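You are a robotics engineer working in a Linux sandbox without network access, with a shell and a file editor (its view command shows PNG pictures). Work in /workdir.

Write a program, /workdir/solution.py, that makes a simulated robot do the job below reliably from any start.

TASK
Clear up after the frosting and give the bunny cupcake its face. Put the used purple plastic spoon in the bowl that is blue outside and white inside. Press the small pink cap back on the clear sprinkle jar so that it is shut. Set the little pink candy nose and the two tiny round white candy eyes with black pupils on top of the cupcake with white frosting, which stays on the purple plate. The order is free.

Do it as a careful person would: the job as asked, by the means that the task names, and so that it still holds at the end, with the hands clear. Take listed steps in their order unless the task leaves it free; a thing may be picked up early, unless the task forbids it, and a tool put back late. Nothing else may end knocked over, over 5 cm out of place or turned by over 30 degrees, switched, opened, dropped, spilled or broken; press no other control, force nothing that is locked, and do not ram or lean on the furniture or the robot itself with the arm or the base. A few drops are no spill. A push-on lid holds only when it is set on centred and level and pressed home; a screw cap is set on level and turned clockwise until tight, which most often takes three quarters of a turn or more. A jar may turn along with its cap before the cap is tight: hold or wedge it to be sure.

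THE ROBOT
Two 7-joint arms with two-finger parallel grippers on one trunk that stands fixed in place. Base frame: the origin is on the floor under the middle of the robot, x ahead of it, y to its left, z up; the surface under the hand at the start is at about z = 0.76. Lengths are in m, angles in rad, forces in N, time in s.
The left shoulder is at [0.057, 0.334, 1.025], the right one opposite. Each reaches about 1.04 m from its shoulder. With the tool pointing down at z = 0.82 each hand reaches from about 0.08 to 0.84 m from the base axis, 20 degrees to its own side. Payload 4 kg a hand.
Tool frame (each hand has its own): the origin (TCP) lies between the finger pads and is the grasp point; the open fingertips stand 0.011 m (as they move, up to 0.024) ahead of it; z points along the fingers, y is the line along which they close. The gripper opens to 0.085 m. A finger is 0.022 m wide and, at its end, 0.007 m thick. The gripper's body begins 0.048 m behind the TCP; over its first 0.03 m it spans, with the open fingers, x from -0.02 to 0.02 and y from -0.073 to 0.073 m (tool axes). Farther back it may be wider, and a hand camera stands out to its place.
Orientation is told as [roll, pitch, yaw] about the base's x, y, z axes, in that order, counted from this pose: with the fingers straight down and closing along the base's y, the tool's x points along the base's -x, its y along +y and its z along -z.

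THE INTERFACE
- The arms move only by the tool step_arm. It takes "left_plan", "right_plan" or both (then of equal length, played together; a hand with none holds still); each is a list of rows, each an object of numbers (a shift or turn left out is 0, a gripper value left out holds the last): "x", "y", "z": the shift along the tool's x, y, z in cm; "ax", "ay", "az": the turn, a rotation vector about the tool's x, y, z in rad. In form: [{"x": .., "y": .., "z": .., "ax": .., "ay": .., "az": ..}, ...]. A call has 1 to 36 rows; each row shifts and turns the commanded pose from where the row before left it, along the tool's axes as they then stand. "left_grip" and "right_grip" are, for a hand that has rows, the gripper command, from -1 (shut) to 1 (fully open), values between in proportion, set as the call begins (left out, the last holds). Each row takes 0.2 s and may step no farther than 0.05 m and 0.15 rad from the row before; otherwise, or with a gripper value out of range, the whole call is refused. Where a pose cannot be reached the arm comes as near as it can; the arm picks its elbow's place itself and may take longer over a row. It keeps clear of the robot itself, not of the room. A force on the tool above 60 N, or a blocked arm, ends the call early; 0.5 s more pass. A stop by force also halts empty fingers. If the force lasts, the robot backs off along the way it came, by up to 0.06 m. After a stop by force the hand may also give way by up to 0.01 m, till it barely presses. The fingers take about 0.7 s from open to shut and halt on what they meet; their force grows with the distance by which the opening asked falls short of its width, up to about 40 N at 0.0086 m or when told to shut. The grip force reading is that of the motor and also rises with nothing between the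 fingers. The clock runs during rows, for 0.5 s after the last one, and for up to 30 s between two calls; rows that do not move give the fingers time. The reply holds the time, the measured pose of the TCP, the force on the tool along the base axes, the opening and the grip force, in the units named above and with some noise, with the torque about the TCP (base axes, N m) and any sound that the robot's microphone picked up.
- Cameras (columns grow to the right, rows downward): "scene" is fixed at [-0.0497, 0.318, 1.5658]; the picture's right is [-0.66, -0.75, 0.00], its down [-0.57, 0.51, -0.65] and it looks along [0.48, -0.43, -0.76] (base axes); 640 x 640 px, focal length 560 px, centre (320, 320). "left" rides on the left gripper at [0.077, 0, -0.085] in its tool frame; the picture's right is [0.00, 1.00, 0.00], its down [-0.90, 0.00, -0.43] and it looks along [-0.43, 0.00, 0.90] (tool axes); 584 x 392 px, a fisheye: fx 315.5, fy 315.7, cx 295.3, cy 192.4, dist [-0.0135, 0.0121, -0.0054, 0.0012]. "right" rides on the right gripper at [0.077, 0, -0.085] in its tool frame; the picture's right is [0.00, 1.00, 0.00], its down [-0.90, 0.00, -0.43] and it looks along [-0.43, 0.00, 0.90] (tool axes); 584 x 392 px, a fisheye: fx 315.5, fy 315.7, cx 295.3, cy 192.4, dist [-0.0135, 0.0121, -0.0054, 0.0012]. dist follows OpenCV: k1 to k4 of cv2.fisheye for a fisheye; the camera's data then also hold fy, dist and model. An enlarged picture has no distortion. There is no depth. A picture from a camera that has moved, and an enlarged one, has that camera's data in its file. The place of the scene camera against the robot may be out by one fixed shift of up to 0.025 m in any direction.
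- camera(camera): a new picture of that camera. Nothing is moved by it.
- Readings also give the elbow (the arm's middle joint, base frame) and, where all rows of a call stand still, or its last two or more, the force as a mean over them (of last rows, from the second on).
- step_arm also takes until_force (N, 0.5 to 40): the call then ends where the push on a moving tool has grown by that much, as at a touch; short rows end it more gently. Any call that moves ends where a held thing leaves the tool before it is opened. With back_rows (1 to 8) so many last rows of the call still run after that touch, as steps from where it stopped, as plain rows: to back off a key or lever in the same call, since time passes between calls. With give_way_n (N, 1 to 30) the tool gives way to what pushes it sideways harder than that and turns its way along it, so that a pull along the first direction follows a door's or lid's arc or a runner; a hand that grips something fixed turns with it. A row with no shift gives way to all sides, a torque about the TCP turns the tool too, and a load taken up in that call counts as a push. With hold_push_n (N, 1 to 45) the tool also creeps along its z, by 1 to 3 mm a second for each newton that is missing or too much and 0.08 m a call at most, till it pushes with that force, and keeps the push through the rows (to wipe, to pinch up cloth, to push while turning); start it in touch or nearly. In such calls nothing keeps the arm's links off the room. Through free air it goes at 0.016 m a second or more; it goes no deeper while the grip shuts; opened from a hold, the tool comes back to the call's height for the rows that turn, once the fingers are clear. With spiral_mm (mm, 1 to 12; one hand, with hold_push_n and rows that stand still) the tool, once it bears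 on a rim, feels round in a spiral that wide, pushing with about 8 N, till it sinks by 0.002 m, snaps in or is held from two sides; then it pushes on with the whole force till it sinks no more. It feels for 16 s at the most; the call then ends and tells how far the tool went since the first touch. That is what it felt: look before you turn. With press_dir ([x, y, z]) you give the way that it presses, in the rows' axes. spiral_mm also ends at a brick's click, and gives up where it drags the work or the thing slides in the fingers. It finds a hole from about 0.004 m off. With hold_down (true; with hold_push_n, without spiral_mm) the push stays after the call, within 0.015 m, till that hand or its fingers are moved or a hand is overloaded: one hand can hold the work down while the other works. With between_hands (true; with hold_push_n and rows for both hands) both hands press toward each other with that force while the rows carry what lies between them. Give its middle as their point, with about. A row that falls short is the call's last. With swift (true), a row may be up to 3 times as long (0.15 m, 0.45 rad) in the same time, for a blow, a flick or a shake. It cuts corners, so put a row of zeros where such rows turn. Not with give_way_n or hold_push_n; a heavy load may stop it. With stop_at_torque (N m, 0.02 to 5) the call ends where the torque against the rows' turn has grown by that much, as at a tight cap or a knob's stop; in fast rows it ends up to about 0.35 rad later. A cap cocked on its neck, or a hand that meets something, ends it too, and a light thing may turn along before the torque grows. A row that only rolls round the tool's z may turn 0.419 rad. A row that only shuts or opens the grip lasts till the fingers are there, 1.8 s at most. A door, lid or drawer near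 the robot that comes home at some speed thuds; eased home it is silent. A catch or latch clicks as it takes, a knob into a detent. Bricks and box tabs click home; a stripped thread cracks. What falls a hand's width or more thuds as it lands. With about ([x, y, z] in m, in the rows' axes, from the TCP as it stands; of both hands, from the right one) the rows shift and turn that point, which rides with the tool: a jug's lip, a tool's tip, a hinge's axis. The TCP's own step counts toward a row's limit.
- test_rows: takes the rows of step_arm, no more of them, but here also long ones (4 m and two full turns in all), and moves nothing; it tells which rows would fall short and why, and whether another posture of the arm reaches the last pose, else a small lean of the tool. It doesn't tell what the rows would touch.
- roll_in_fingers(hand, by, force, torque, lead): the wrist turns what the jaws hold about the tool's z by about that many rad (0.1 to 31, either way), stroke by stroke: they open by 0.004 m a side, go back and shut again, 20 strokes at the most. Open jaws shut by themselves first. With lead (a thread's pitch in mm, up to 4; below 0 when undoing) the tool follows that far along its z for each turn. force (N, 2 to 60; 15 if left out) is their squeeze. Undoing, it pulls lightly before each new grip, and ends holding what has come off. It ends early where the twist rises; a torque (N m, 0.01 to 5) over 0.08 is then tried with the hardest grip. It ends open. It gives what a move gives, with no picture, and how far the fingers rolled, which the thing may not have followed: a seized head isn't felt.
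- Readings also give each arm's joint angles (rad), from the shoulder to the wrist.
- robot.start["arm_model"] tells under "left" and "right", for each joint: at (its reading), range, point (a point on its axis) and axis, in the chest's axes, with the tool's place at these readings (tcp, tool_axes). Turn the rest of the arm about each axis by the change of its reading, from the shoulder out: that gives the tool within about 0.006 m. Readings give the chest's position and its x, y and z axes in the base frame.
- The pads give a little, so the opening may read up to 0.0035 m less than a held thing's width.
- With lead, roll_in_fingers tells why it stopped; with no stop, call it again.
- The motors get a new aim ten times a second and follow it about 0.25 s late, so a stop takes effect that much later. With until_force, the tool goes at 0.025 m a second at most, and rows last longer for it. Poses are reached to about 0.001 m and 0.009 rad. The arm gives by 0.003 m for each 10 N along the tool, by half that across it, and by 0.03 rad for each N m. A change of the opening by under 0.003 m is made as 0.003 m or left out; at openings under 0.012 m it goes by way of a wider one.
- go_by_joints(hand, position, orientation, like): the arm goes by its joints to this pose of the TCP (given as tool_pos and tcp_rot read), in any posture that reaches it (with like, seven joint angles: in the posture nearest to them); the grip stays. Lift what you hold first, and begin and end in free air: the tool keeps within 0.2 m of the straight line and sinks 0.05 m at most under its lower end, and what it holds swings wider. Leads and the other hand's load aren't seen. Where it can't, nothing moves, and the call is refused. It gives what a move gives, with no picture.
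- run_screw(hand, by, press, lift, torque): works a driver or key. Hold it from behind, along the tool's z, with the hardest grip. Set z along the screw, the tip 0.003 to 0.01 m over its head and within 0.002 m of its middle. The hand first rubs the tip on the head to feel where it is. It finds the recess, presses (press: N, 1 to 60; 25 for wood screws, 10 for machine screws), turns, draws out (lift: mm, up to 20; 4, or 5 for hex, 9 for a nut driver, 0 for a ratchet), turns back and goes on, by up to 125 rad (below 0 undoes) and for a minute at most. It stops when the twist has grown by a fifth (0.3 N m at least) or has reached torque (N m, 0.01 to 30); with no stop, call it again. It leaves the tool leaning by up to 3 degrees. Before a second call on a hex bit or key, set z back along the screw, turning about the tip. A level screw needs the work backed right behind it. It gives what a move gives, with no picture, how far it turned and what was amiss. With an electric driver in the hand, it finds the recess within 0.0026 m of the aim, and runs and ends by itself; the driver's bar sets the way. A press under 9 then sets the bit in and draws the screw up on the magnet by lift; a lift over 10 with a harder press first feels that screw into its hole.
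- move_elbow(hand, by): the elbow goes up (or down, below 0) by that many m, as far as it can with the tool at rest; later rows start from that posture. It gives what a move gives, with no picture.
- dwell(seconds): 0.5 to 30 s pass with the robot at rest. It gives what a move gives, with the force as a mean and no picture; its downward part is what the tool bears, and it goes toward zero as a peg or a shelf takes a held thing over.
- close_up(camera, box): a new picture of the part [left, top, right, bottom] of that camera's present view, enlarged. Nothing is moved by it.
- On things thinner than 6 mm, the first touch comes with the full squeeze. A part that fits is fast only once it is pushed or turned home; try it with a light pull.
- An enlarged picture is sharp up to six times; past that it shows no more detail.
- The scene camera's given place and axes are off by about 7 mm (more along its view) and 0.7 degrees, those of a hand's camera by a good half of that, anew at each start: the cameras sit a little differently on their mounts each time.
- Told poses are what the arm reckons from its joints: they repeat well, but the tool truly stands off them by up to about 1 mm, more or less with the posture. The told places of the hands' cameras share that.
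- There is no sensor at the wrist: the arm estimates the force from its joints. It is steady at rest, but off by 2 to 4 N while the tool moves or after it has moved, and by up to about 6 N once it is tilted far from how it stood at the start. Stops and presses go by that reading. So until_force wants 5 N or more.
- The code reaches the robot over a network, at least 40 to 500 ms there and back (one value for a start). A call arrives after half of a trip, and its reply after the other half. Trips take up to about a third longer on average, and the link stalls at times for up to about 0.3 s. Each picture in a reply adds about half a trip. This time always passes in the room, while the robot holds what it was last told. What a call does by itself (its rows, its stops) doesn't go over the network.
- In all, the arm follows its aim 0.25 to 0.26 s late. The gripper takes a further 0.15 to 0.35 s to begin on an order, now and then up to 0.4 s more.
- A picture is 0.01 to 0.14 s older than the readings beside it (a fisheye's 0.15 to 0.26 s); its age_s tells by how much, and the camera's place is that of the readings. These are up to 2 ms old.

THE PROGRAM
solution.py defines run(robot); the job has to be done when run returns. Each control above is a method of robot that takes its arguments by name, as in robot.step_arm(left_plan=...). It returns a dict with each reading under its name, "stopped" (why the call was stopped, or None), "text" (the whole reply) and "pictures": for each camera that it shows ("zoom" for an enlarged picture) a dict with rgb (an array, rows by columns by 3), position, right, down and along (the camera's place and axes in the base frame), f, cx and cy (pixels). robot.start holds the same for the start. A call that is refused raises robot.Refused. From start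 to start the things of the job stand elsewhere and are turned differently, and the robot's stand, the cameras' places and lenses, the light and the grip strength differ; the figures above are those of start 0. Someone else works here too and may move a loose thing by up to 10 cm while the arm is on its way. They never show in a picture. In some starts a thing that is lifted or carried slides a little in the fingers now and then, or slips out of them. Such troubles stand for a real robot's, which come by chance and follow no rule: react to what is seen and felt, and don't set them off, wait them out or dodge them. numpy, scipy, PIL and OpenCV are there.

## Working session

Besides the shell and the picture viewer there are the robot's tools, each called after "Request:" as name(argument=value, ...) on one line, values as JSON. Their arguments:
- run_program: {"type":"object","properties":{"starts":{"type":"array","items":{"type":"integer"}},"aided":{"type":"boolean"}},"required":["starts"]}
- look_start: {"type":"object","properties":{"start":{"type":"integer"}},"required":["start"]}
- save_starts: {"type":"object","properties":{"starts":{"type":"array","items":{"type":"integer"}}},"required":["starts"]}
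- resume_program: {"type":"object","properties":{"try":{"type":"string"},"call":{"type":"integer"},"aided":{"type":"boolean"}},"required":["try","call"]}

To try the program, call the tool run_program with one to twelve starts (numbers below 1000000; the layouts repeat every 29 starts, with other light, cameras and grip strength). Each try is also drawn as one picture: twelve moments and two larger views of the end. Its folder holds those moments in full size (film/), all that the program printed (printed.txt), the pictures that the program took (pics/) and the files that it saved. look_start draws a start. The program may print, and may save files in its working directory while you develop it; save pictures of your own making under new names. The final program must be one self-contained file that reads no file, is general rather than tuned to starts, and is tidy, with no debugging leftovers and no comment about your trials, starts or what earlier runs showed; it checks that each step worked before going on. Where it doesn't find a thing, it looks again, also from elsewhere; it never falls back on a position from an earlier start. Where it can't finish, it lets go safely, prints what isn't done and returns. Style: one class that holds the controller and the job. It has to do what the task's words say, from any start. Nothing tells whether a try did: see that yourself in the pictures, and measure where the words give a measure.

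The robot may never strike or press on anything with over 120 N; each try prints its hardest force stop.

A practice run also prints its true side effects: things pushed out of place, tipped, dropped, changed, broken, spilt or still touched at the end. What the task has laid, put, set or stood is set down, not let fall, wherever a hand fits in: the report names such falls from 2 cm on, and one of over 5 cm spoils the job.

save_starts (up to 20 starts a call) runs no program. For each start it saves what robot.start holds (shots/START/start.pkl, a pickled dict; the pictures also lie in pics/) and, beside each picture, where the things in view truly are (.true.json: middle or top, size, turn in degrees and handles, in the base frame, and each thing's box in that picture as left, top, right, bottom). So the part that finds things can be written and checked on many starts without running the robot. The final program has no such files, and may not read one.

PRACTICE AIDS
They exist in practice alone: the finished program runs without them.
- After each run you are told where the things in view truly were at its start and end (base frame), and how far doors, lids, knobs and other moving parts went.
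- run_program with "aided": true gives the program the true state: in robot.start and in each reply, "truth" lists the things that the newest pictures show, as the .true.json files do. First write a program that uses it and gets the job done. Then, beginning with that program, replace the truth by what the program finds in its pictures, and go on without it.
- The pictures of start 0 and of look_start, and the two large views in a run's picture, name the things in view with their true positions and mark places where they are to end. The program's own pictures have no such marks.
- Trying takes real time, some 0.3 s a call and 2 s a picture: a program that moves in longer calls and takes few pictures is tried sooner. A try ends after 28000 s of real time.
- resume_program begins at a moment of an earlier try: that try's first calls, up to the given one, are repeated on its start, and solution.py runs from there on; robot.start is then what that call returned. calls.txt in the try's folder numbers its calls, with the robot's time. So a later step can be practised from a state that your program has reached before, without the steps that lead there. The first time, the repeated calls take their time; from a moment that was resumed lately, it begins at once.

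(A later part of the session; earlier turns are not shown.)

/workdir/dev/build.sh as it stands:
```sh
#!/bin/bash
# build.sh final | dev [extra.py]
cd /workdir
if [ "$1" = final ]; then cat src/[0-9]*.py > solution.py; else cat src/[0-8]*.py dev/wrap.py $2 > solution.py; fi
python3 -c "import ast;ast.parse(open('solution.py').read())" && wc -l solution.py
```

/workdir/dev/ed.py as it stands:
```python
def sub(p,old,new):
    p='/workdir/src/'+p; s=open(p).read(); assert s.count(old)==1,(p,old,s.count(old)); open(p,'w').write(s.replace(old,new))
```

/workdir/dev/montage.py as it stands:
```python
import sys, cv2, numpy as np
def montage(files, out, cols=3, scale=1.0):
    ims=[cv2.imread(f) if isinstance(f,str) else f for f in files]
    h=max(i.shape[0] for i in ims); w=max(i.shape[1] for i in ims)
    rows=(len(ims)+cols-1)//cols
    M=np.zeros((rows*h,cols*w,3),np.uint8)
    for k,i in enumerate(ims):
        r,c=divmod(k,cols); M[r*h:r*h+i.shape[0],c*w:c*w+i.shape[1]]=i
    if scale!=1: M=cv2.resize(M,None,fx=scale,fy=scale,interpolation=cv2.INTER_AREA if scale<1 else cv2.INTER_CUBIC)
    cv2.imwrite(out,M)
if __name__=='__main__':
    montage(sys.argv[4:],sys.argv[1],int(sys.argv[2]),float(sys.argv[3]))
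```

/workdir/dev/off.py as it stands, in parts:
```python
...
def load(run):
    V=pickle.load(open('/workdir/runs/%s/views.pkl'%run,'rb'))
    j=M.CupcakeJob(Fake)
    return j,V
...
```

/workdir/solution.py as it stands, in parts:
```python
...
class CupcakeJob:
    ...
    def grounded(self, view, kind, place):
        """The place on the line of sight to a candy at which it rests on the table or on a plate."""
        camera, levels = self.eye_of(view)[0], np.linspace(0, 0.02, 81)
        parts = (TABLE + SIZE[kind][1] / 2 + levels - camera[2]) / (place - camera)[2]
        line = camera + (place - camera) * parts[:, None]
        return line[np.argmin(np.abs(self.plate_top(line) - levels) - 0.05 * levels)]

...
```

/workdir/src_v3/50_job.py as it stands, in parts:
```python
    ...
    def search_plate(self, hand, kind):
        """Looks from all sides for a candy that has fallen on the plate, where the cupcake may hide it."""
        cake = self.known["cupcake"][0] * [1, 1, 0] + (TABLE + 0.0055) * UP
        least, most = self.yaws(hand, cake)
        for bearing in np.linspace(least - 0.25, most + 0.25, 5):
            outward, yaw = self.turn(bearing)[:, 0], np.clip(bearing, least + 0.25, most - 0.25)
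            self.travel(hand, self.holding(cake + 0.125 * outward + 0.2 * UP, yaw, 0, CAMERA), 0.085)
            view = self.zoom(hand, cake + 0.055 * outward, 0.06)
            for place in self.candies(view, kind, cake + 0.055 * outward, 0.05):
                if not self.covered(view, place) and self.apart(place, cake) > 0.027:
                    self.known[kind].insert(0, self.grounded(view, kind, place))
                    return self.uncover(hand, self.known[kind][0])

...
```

View /workdir/tmp/m1.png

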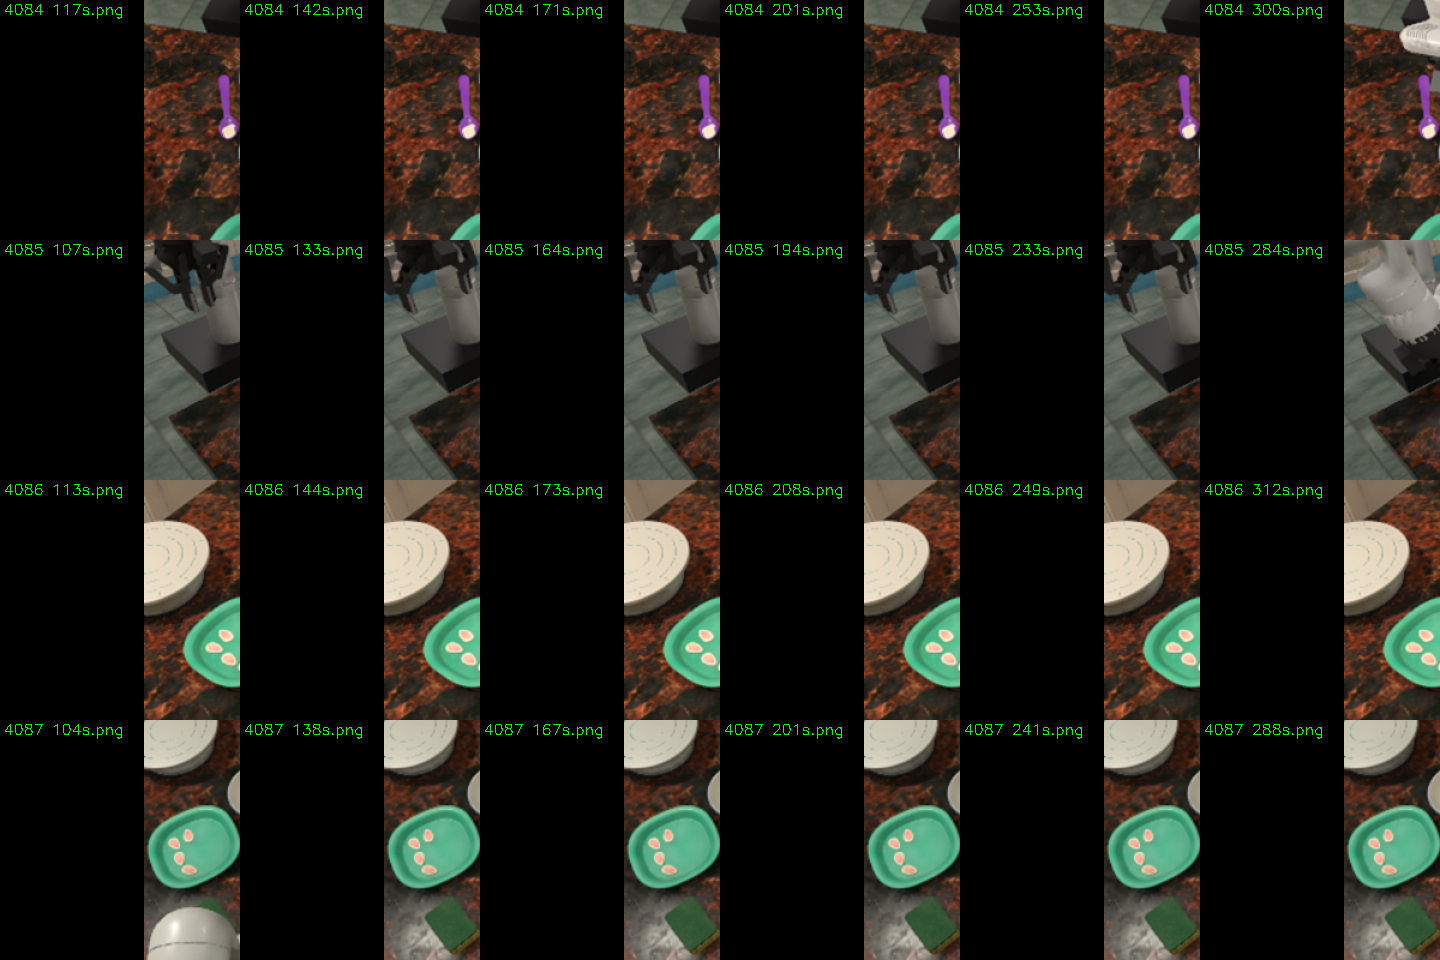

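```bash
cd /workdir; cat runs/050_start4084/pics/083_left.json; echo; cat > dev/jarcrop.py <<'E'
import sys,glob,json,cv2,numpy as np
from montage import montage
ims=[]
for a in sys.argv[1:]:
    run,xy=a.split(':'); P=np.array([*map(float,xy.split(',')),0.855]); c=[]
    for f in sorted(glob.glob('/workdir/runs/%s/pics/*_[lr]*.json'%run)):
        if int(f.split('/')[-1][:3])<70: continue
        d=json.load(open(f)); q=np.array([d[k] for k in('right','down','along')])@(P-d['position'])
        th=np.arctan2(np.hypot(*q[:2]),q[2]); p=q[:2]/np.hypot(*q[:2])*th*d['f']+[d['cx'],d['cy']]
        if 25<p[0]<560 and 25<p[1]<330: c.append((f,p,np.linalg.norm(q)))
    c=c[:2]+c[-3:]
    for f,p,r in c+[None]*0:
        im=cv2.imread(f[:-5]+'.png'); h=int(0.06/r*315); im=cv2.getRectSubPix(im,(2*h,2*h),tuple(map(float,p)))
        im=cv2.resize(im,(220,220),interpolation=cv2.INTER_CUBIC); cv2.putText(im,run[-4:]+' '+f.split('/')[-1][:-5],(3,14),0,.5,(0,255,0),1); ims.append(im)
    ims+=[np.zeros((220,220,3),np.uint8)]*(5-len(c))
montage(ims,'/workdir/tmp/m1.png',5,1)
E
cd dev; python3 jarcrop.py 050_start4084:0.585,0.021 050_start4085:0.658,0.147 050_start4086:0.708,0.223 050_start4087:0.702,0.173
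```

```text
{"position": [0.3149, -0.0273, 0.9567], "right": [-0.95, -0.3123, 0.0022], "down": [-0.2809, 0.8578, 0.4302], "along": [-0.1362, 0.4081, -0.9027], "f": 315.5, "cx": 295.3, "cy": 192.4, "fy": 315.7, "dist": [-0.0135, 0.0121, -0.0054, 0.0012], "model": "fisheye", "age_s": 0.228}
```

View /workdir/tmp/m1.png

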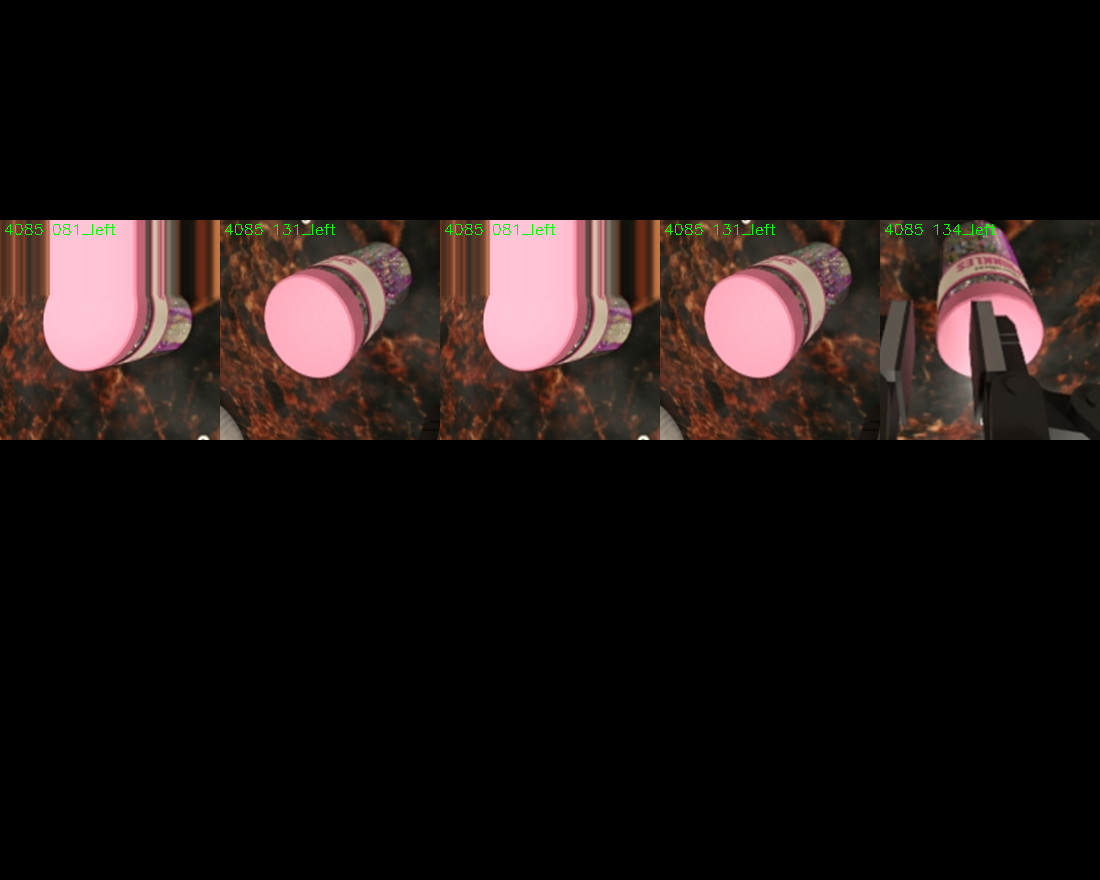

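```bash
cd /workdir; python3 - <<'E'
import sys,glob,cv2
sys.path.insert(0,'dev')
from montage import montage
ims=[]
for s in (4084,4086,4087):
    F=sorted(glob.glob('runs/050_start%d/film/*.png'%s))
    for k in (7,8,10,11):
        im=cv2.imread(F[k])[:,120:520].copy(); im=cv2.resize(im,(360,360),interpolation=cv2.INTER_AREA); cv2.putText(im,'%d %s'%(s,F[k].split('_')[-1]),(3,14),0,.5,(0,255,0),1); ims.append(im)
montage(ims,'tmp/m1.png',4,1)
E
```

```text
(no output)
```

View /workdir/tmp/m1.png

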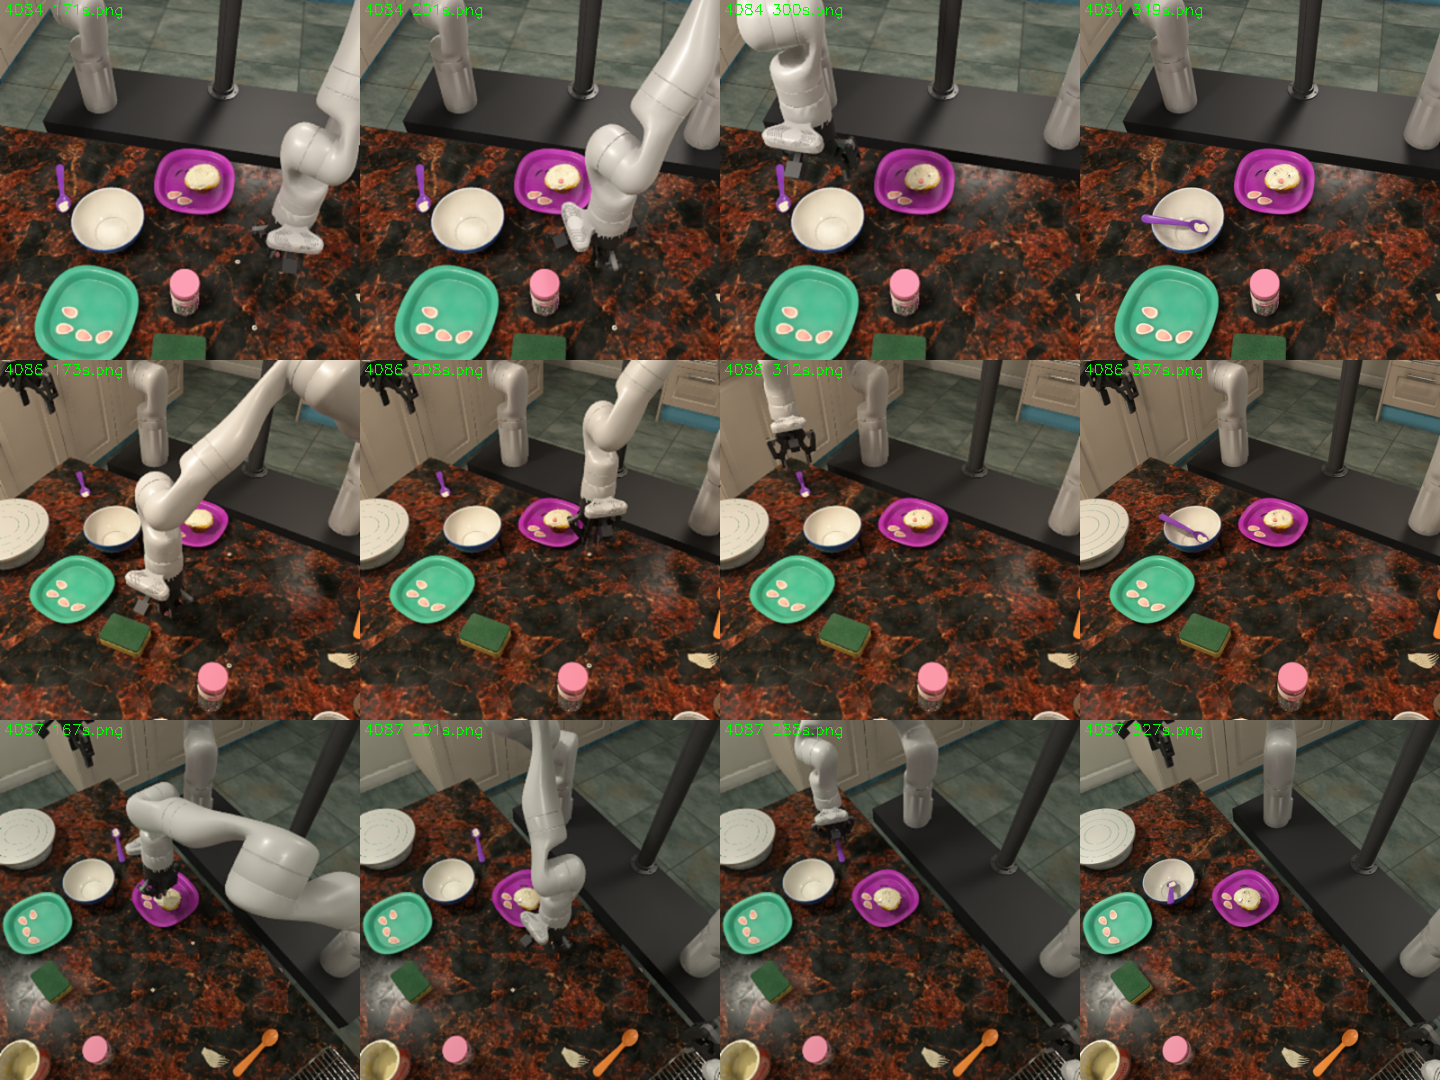

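```bash
cd /workdir; cat src/10_camera.py src/30_room.py
```

```text
    # ---------------------------------------------------------------- cameras

    @staticmethod
    def axes(view):
        return np.column_stack([view["right"], view["down"], view["along"]])

    def eye_of(self, view, mount=None):
        """Place and axes (columns right, down, along) of a view, with the mount's error taken out."""
        mount = self.mount[view["hand"]] if mount is None else mount
        axes = self.axes(view)
        return view["position"] + axes @ mount[:3], axes @ Rotation.from_rotvec(mount[3:]).as_matrix()

    @staticmethod
    def fisheye(view, angle):
        k, s = view["dist"], angle * angle
        return angle * (1 + s * (k[0] + s * (k[1] + s * (k[2] + s * k[3]))))

    def pixels(self, view, points):
        place, axes = self.eye_of(view)
        x, y, z = np.moveaxis(((points - place) @ axes).astype(np.float32), -1, 0)
        if "dist" in view:
            off = np.hypot(x, y) + 1e-9
            scale = self.fisheye(view, np.minimum(np.arctan2(off, z), 1.4)) / off
        else:
            scale = 1 / np.maximum(z, 1e-6)
        return np.stack([view["cx"] + view["f"] * x * scale,
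                         view["cy"] + view.get("fy", view["f"]) * y * scale], -1).astype(np.float32)

    def rays(self, view, pixels):
        """Directions of pixels in the camera's own axes."""
        x = (pixels[..., 0] - view["cx"]) / view["f"]
        y = (pixels[..., 1] - view["cy"]) / view.get("fy", view["f"])
        if "dist" not in view:
            return np.stack([x, y, np.ones_like(x)], -1)
        off = np.hypot(x, y) + 1e-9
        angle = off.copy()
        for _ in range(4):
            angle += off - self.fisheye(view, angle)
        return np.stack([np.sin(angle) * x / off, np.sin(angle) * y / off, np.cos(angle)], -1)

    def on_plane(self, view, rays, z, mount=None):
        place, axes = self.eye_of(view, mount)
        way = rays @ axes.T
        return place + way * ((z - place[2]) / np.minimum(way[..., 2:], -1e-3))

    @staticmethod
    def sample(image, pixels):
        flat = pixels.reshape(-1, pixels.shape[-2], 2)
        out = cv2.remap(image, flat, None, cv2.INTER_LINEAR)
        return out.reshape(pixels.shape[:-1] + image.shape[2:])

    @staticmethod
    def grid(bounds, step, z):
        """Points of a level map; its rows run along the base's x, its columns along y."""
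        x, y = np.meshgrid(np.arange(bounds[0], bounds[1] + step / 2, step),
                           np.arange(bounds[2], bounds[3] + step / 2, step), indexing="ij")
        return np.stack([x, y, np.full_like(x, z)], -1)

    @staticmethod
    def spokes(angles):
        return np.stack([np.cos(angles), np.sin(angles), 0 * angles], -1)

    @staticmethod
    def around(point, half):
        return point[0] - half, point[0] + half, point[1] - half, point[1] + half

    def unroll(self, view, points, layer="rgb"):
        """What a view shows at these points, and where the hand leaves it in sight."""
        pixels = self.pixels(view, points)
        return self.sample(view[layer], pixels), self.sample(view["clear"], pixels) > 250

    @staticmethod
    def reach(width):
        """How far the fingertips stand ahead of the TCP."""
        return float(np.interp(width, [0, 0.021, 0.04, 0.054, 0.068, 0.085],
                               [0.0239, 0.0243, 0.0228, 0.0205, 0.0175, 0.0114]))

    def hand_boxes(self, width):
        """The hand as boxes (low and high corner) in its tool frame; the fingers come first."""
        half, tip = width / 2, self.reach(width)
        boxes = []
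        for low, high in (([-0.011, half, tip - 0.038], [0.011, half + 0.007, tip]),
                          ([-0.013, half + 0.006, tip - 0.045], [0.013, half + 0.0135, tip - 0.006]),
                          ([-0.019, min(half, 0.02), tip - 0.062], [0.019, half + 0.033, tip - 0.040])):
            boxes += [(low, high), ([low[0], -high[1], low[2]], [high[0], -low[1], high[2]])]
        boxes += [([-0.021, -0.060, -0.056], [0.021, 0.060, -0.036]),
                  ([-0.021, -0.073, -0.095], [0.021, 0.073, -0.052]),
                  ([-0.040, -0.040, -0.200], [0.040, 0.040, -0.093]),
                  ([-0.055, -0.018, -0.200], [-0.030, 0.018, -0.082]),
                  ([0.030, -0.017, -0.200], [0.099, 0.017, -0.081]),
                  ([0.030, -0.046, -0.200], [0.078, 0.046, -0.133])]
        return np.array(boxes)

    def clear_mask(self, view):
        """255 where the camera looks past its own fingers."""
        rows, cols = view["rgb"].shape[:2]
        pixels = np.stack(np.meshgrid(np.arange(1.5, cols, 4), np.arange(1.5, rows, 4)), -1)
        place, axes = self.eye_of(view)
        tcp, turn = view["tool"]
        way = self.rays(view, pixels) @ (turn.T @ axes).T + 1e-9
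        origin = turn.T @ (place - tcp)
        margin = 0.002 if self.mount[view["hand"]].any() else 0.007
        clear = np.ones(way.shape[:2], bool)
        for low, high in self.hand_boxes(view["width"])[:8]:
            a, b = (low - margin - origin) / way, (high + margin - origin) / way
            clear &= np.minimum(a, b).max(-1) > np.maximum(a, b).min(-1)
        return cv2.resize(clear.astype(np.uint8) * 255, (cols, rows), interpolation=cv2.INTER_NEAREST)

    def white_balance(self, views):
        """Gains for red, green and blue that make the light sides of the fingers a plain grey."""
        greys = []
        for view in views:
            place, turn = view["tool"]
            half = view["width"] / 2 + 0.004
            sides = [[0.011, y, z] for y in (-half, half) for z in np.linspace(-0.018, 0.004, 12)]
            greys += list(self.unroll(view, place + np.array([sides]) @ turn.T)[0][0])
        grey = np.median(greys, 0) + 0.5
        return grey.mean() / grey

    def table_matches(self, views, slack):
        """Patches of the table's pattern seen in two views, as {(view, view): (rays, rays)}."""
        step, half = 0.0015, 13
        points = self.grid(AREA, step, TABLE)
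        wide = half + slack
        maps = []
        for view in views:
            rgb, seen = self.unroll(view, points)
            grey = np.log(rgb.astype(np.float32) @ np.float32([0.5, 0.3, 0.2]) + 20)
            whole = cv2.erode(seen.astype(np.uint8), np.ones((2 * wide + 1,) * 2, np.uint8), borderValue=0)
            maps.append((cv2.GaussianBlur(grey, (0, 0), 0.7) - cv2.GaussianBlur(grey, (0, 0), 4), whole))
        places = np.array([self.eye_of(view)[0] for view in views])
        pairs = {}
        for r in range(wide, points.shape[0] - wide, 22):
            for c in range(wide, points.shape[1] - wide, 22):
                far = np.linalg.norm(places - points[r, c], axis=1)
                good = [i for i in np.argsort(far) if maps[i][1][r, c] and far[i] < 0.52]
                for j in good[1:]:
                    patch = maps[good[0]][0][r - half:r + half + 1, c - half:c + half + 1]
                    if np.percentile(np.abs(patch), 40) < 0.015:
                        break
                    fit = cv2.matchTemplate(maps[j][0][r - wide:r + wide + 1, c - wide:c + wide + 1],
                                            patch, cv2.TM_CCOEFF_NORMED)
                    peak = self.peak(fit)
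                    if fit.max() > 0.7 and 0 < min(peak) and max(peak) < 2 * slack:
                        shift = np.append((peak - slack) * step, 0)
                        pairs.setdefault((good[0], j), []).append((points[r, c], points[r, c] + shift))
        return {pair: [self.rays(views[i], self.pixels(views[i], np.array(spots)[:, k]).astype(float))
                       for k, i in enumerate(pair)] for pair, spots in pairs.items()}

    @staticmethod
    def peak(score):
        """Row and column of a map's highest point, between its cells."""
        r, c = np.unravel_index(np.argmax(score), score.shape)
        spot = np.array([r, c], float)
        if 0 < r < score.shape[0] - 1 and 0 < c < score.shape[1] - 1:
            for k, (a, b, d) in enumerate((score[r - 1:r + 2, c], score[r, c - 1:c + 2])):
                spot[k] += 0.5 * (a - d) / min(a - 2 * b + d, -1e-9)
        return spot

    def calibrate(self, views):
        """Finds how the hand cameras sit on their mounts: all views must agree on the table's pattern."""
        def misses(guess):
            mounts = dict(zip(HANDS, guess.reshape(2, 6)))
            out = [guess / np.tile(np.repeat([0.004, 0.007], 3), 2)]
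            for pair, rays in matches.items():
                a, b = (self.on_plane(views[i], ray, TABLE, mounts[views[i]["hand"]])
                        for i, ray in zip(pair, rays))
                out.append((a - b)[:, :2].ravel() / 0.001)
            return np.concatenate(out)

        for slack, losses in ((14, ("soft_l1", "cauchy")), (3, ("cauchy",))):
            matches = self.table_matches(views, slack)
            guess = np.concatenate([self.mount[hand] for hand in HANDS])
            for loss in losses:
                guess = least_squares(misses, guess, loss=loss, x_scale=0.005).x
            self.mount = dict(zip(HANDS, guess.reshape(2, 6)))
            self.gain = {hand: self.white_balance([view for view in views if view["hand"] == hand]) for hand in HANDS}
            for view in views:
                self.prepare(view)

    # ---------------------------------------------------------------- room for the hand

    def carve(self, view):
        """Counts for each cell over the table how many views show it and look through it, and sums their colours."""
        points = self.grid(AREA, 0.005, TABLE) + LEVELS[:-1, None, None, None] * UP
        pixels = self.pixels(view, points)
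        seen = self.sample(view["clear"], pixels) > 250
        through = self.sample(view["table"], pixels) > 0.5
        through |= (self.sample(view["plate"] + view["mint"], pixels) > 0.5) & (points[..., 2] > TABLE + 0.019)
        blush, pale = (self.sample(view[layer], pixels) for layer in ("blush", "pale"))
        self.votes += seen * np.array([seen, through, blush, pale, blush ** 2 + pale ** 2])

    def plate_top(self, points):
        """How high over the table the upper face of a plate is at these points; 0 where there is none."""
        height = np.zeros(points.shape[:-1], np.float32)
        for middle, corner in self.plates:
            x, y, _ = np.moveaxis(points - middle, -1, 0)
            edge = 0.097 + 0.004 * np.cos(4 * (np.arctan2(y, x) - corner))
            height += np.interp(np.hypot(x, y) / edge, *PLATE, right=0)
        return height

    def relief(self, margins, without=None):
        """Height maps of what stands on the table, widened by each margin, without a given (place, radius)."""
        seen, through, blush, pale, squares = self.votes
        solid = (seen >= 2) & (through <= seen // 5)
        agreed = squares * seen - blush ** 2 - pale ** 2 < (0.08 * seen) ** 2
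        solid = ndimage.binary_opening(solid & (agreed | (LEVELS[:-1, None, None] < 0.05)), np.ones((1, 3, 3)))
        tops = (solid * LEVELS[1:, None, None]).astype(np.float32)
        broad = ndimage.grey_opening(tops.max(0), 6)  # glints seem tall and thin
        coarse = np.maximum(tops[LEVELS[1:] < 0.05].max(0), broad)
        points = self.grid(AREA, 0.002, TABLE)
        height = cv2.resize(coarse, points.shape[1::-1], interpolation=cv2.INTER_NEAREST)

        def disc(place, radius):
            return np.hypot(points[..., 0] - place[0], points[..., 1] - place[1]) <= radius

        things = [(place, *SIZE[kind]) for kind in ("bowl", "jar", "cupcake") for place in self.known[kind][:1]]
        for place, radius, top in things:
            height[disc(place, radius + 0.012)] = np.minimum(height[disc(place, radius + 0.012)], top)
        things += [(place, *SIZE[kind]) for kind in ("nose", "eye", "cap", "bottle") for place in self.known[kind][:2]]
        things += [(place, SIZE[kind][0], SIZE["cupcake"][1] + 0.012) for kind in FACE for place in self.face[kind]]
        if without:
            height[disc(*without)] = 0
        plates = self.plate_top(points)
        height = np.where((plates > 0) & (height < 0.021), plates, height)
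        cells = self.cells(np.reshape(self.trimmings, (-1, 3)), height)
        height[cells] = np.maximum(height[cells], 0.007)
        for place, radius, top in things:
            if not without or self.apart(place, without[0]) > 0.005:
                height[disc(place, radius)] = np.maximum(height[disc(place, radius)], top)
        return [TABLE + cv2.dilate(height, self.ring(0, margin + 1e-6, 0.002)) for margin in margins]

    def body(self, width, sight=False):
        """Points on the underside of the hand and of its load, in the tool frame; with sight, the camera's line too."""
        parts = [self.load["shape"]] if self.load else []
        for index, (low, high) in enumerate(self.hand_boxes(width)):
            step = 0.003 if index < 4 else 0.007
            x, y = (np.linspace(low[k], high[k], int((high[k] - low[k]) / step) + 2) for k in (0, 1))
            parts.append(np.stack(np.meshgrid(x, y, high[2]), -1).reshape(-1, 3))
        if sight:
            parts.append(np.linspace([0.012, 0, 0.004], CAMERA, 20))
        return np.concatenate(parts)

    @staticmethod
    def cells(points, chart):
        cells = np.clip(np.round((points[..., :2] - AREA[::2]) / 0.002).astype(int), 0, np.array(chart.shape) - 1)
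        return cells[..., 0], cells[..., 1]

    def under(self, chart, points):
        """What a map of the table holds under these points."""
        return chart[self.cells(points, chart)]

    def lowest(self, pose, body, relief):
        """How low the TCP can come at a pose before the hand meets something."""
        points = body @ self.turn(*pose[3:]).T
        return float((self.under(relief, points + pose[:3]) - points[:, 2]).max())

    def short_of(self, pose, body):
        """How far over a pose a plate stops the hand."""
        points = body @ self.turn(*pose[3:]).T
        tops = self.plate_top(pose[:3] + points)
        return np.max((TABLE + tops - points[:, 2])[tops > 0], initial=0) - pose[2]

    def best_pose(self, hand, poses, width, without):
        """Of these poses, the one in reach that leaves the hand most room, leans least and is turned least."""
        reliefs = self.relief((0.002, 0.004, 0.008, 0.014, 0.022), without)
        body = self.body(width, sight=True)
        now = self.where(hand)[3]

        def cost(pose):
            least, most = self.yaws(hand, pose)
            if not least <= pose[3] <= most:
                return np.inf
            outward = (pose[:3] - self.shoulder(hand)) * [1, 1, 0]
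            inward = max(-self.turn(*pose[3:])[:, 2] @ outward / np.linalg.norm(outward), 0)
            points = pose[:3] + body @ self.turn(*pose[3:]).T
            depths = np.clip([self.under(relief, points) - points[:, 2] - 0.001 for relief in reliefs], 0, 0.02)
            clash = np.sqrt(depths.max(1)) + np.sqrt(depths.mean(1))
            turning = 0.04 * abs(pose[3] - now) + 0.02 * abs(pose[3] - (least + most) / 2)
            short = max(self.apart(at, self.in_reach(hand, at)) for at in (pose, pose + 0.012 * RAISED))
            awkward = sum(self.apart(pose, other) < 0.12 and abs(pose[3] - other[3]) < 0.7 for other in self.awkward)
            return (clash @ [60, 30, 10, 3, 1] + 3000 * short + 4 * awkward + 5 * abs(pose[4]) + 10 * inward ** 2
                    + turning)

        return min(poses, key=cost)

    def stances(self, hand, place, leans=(0, 0.07, 0.13, 0.2, 0.28, -0.13, -0.28)):
        return [(yaw, lean) for yaw in np.linspace(*self.yaws(hand, place) + [0.05, -0.05], 45) for lean in leans]

    def tips(self, hand, kind, lean):
        """The point of the tool frame that is to meet a thing: between the fingers, level with their lowest corner.

        Leaning fingers take a candy near that corner, where they reach down to it."""
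        aside = np.clip(0.011 - 0.0007 / max(abs(lean), 0.01), 0, {"eye": 0.008, "nose": 0.006}.get(kind, 0))
        ahead = self.reach(GRIPS[kind][0]) + (0.011 - aside) * np.tan(abs(lean))
        return np.array([-aside * np.sign(lean), self.middle[hand], ahead])
```

```bash
cd /workdir/dev; python3 - <<'E'
from ed import sub
sub('50_job.py','''                    self.known[kind].insert(0, self.grounded(view, kind, place))
''','''                    self.known[kind][0] = self.grounded(view, kind, place)
''')
E
cd /workdir; grep -n "search_plate" src/*.py; dev/build.sh final; awk 'length>120' solution.py | wc -l; cp solution.py dev/final_v4.py; diff dev/final_v3.py dev/final_v4.py
```

```text
src/50_job.py:341:    def search_plate(self, hand, kind):
src/50_job.py:411:                self.search_plate(hand, kind)
1502 solution.py
0
1342c1342
<                     self.known[kind].insert(0, self.grounded(view, kind, place))
---
>                     self.known[kind][0] = self.grounded(view, kind, place)
```

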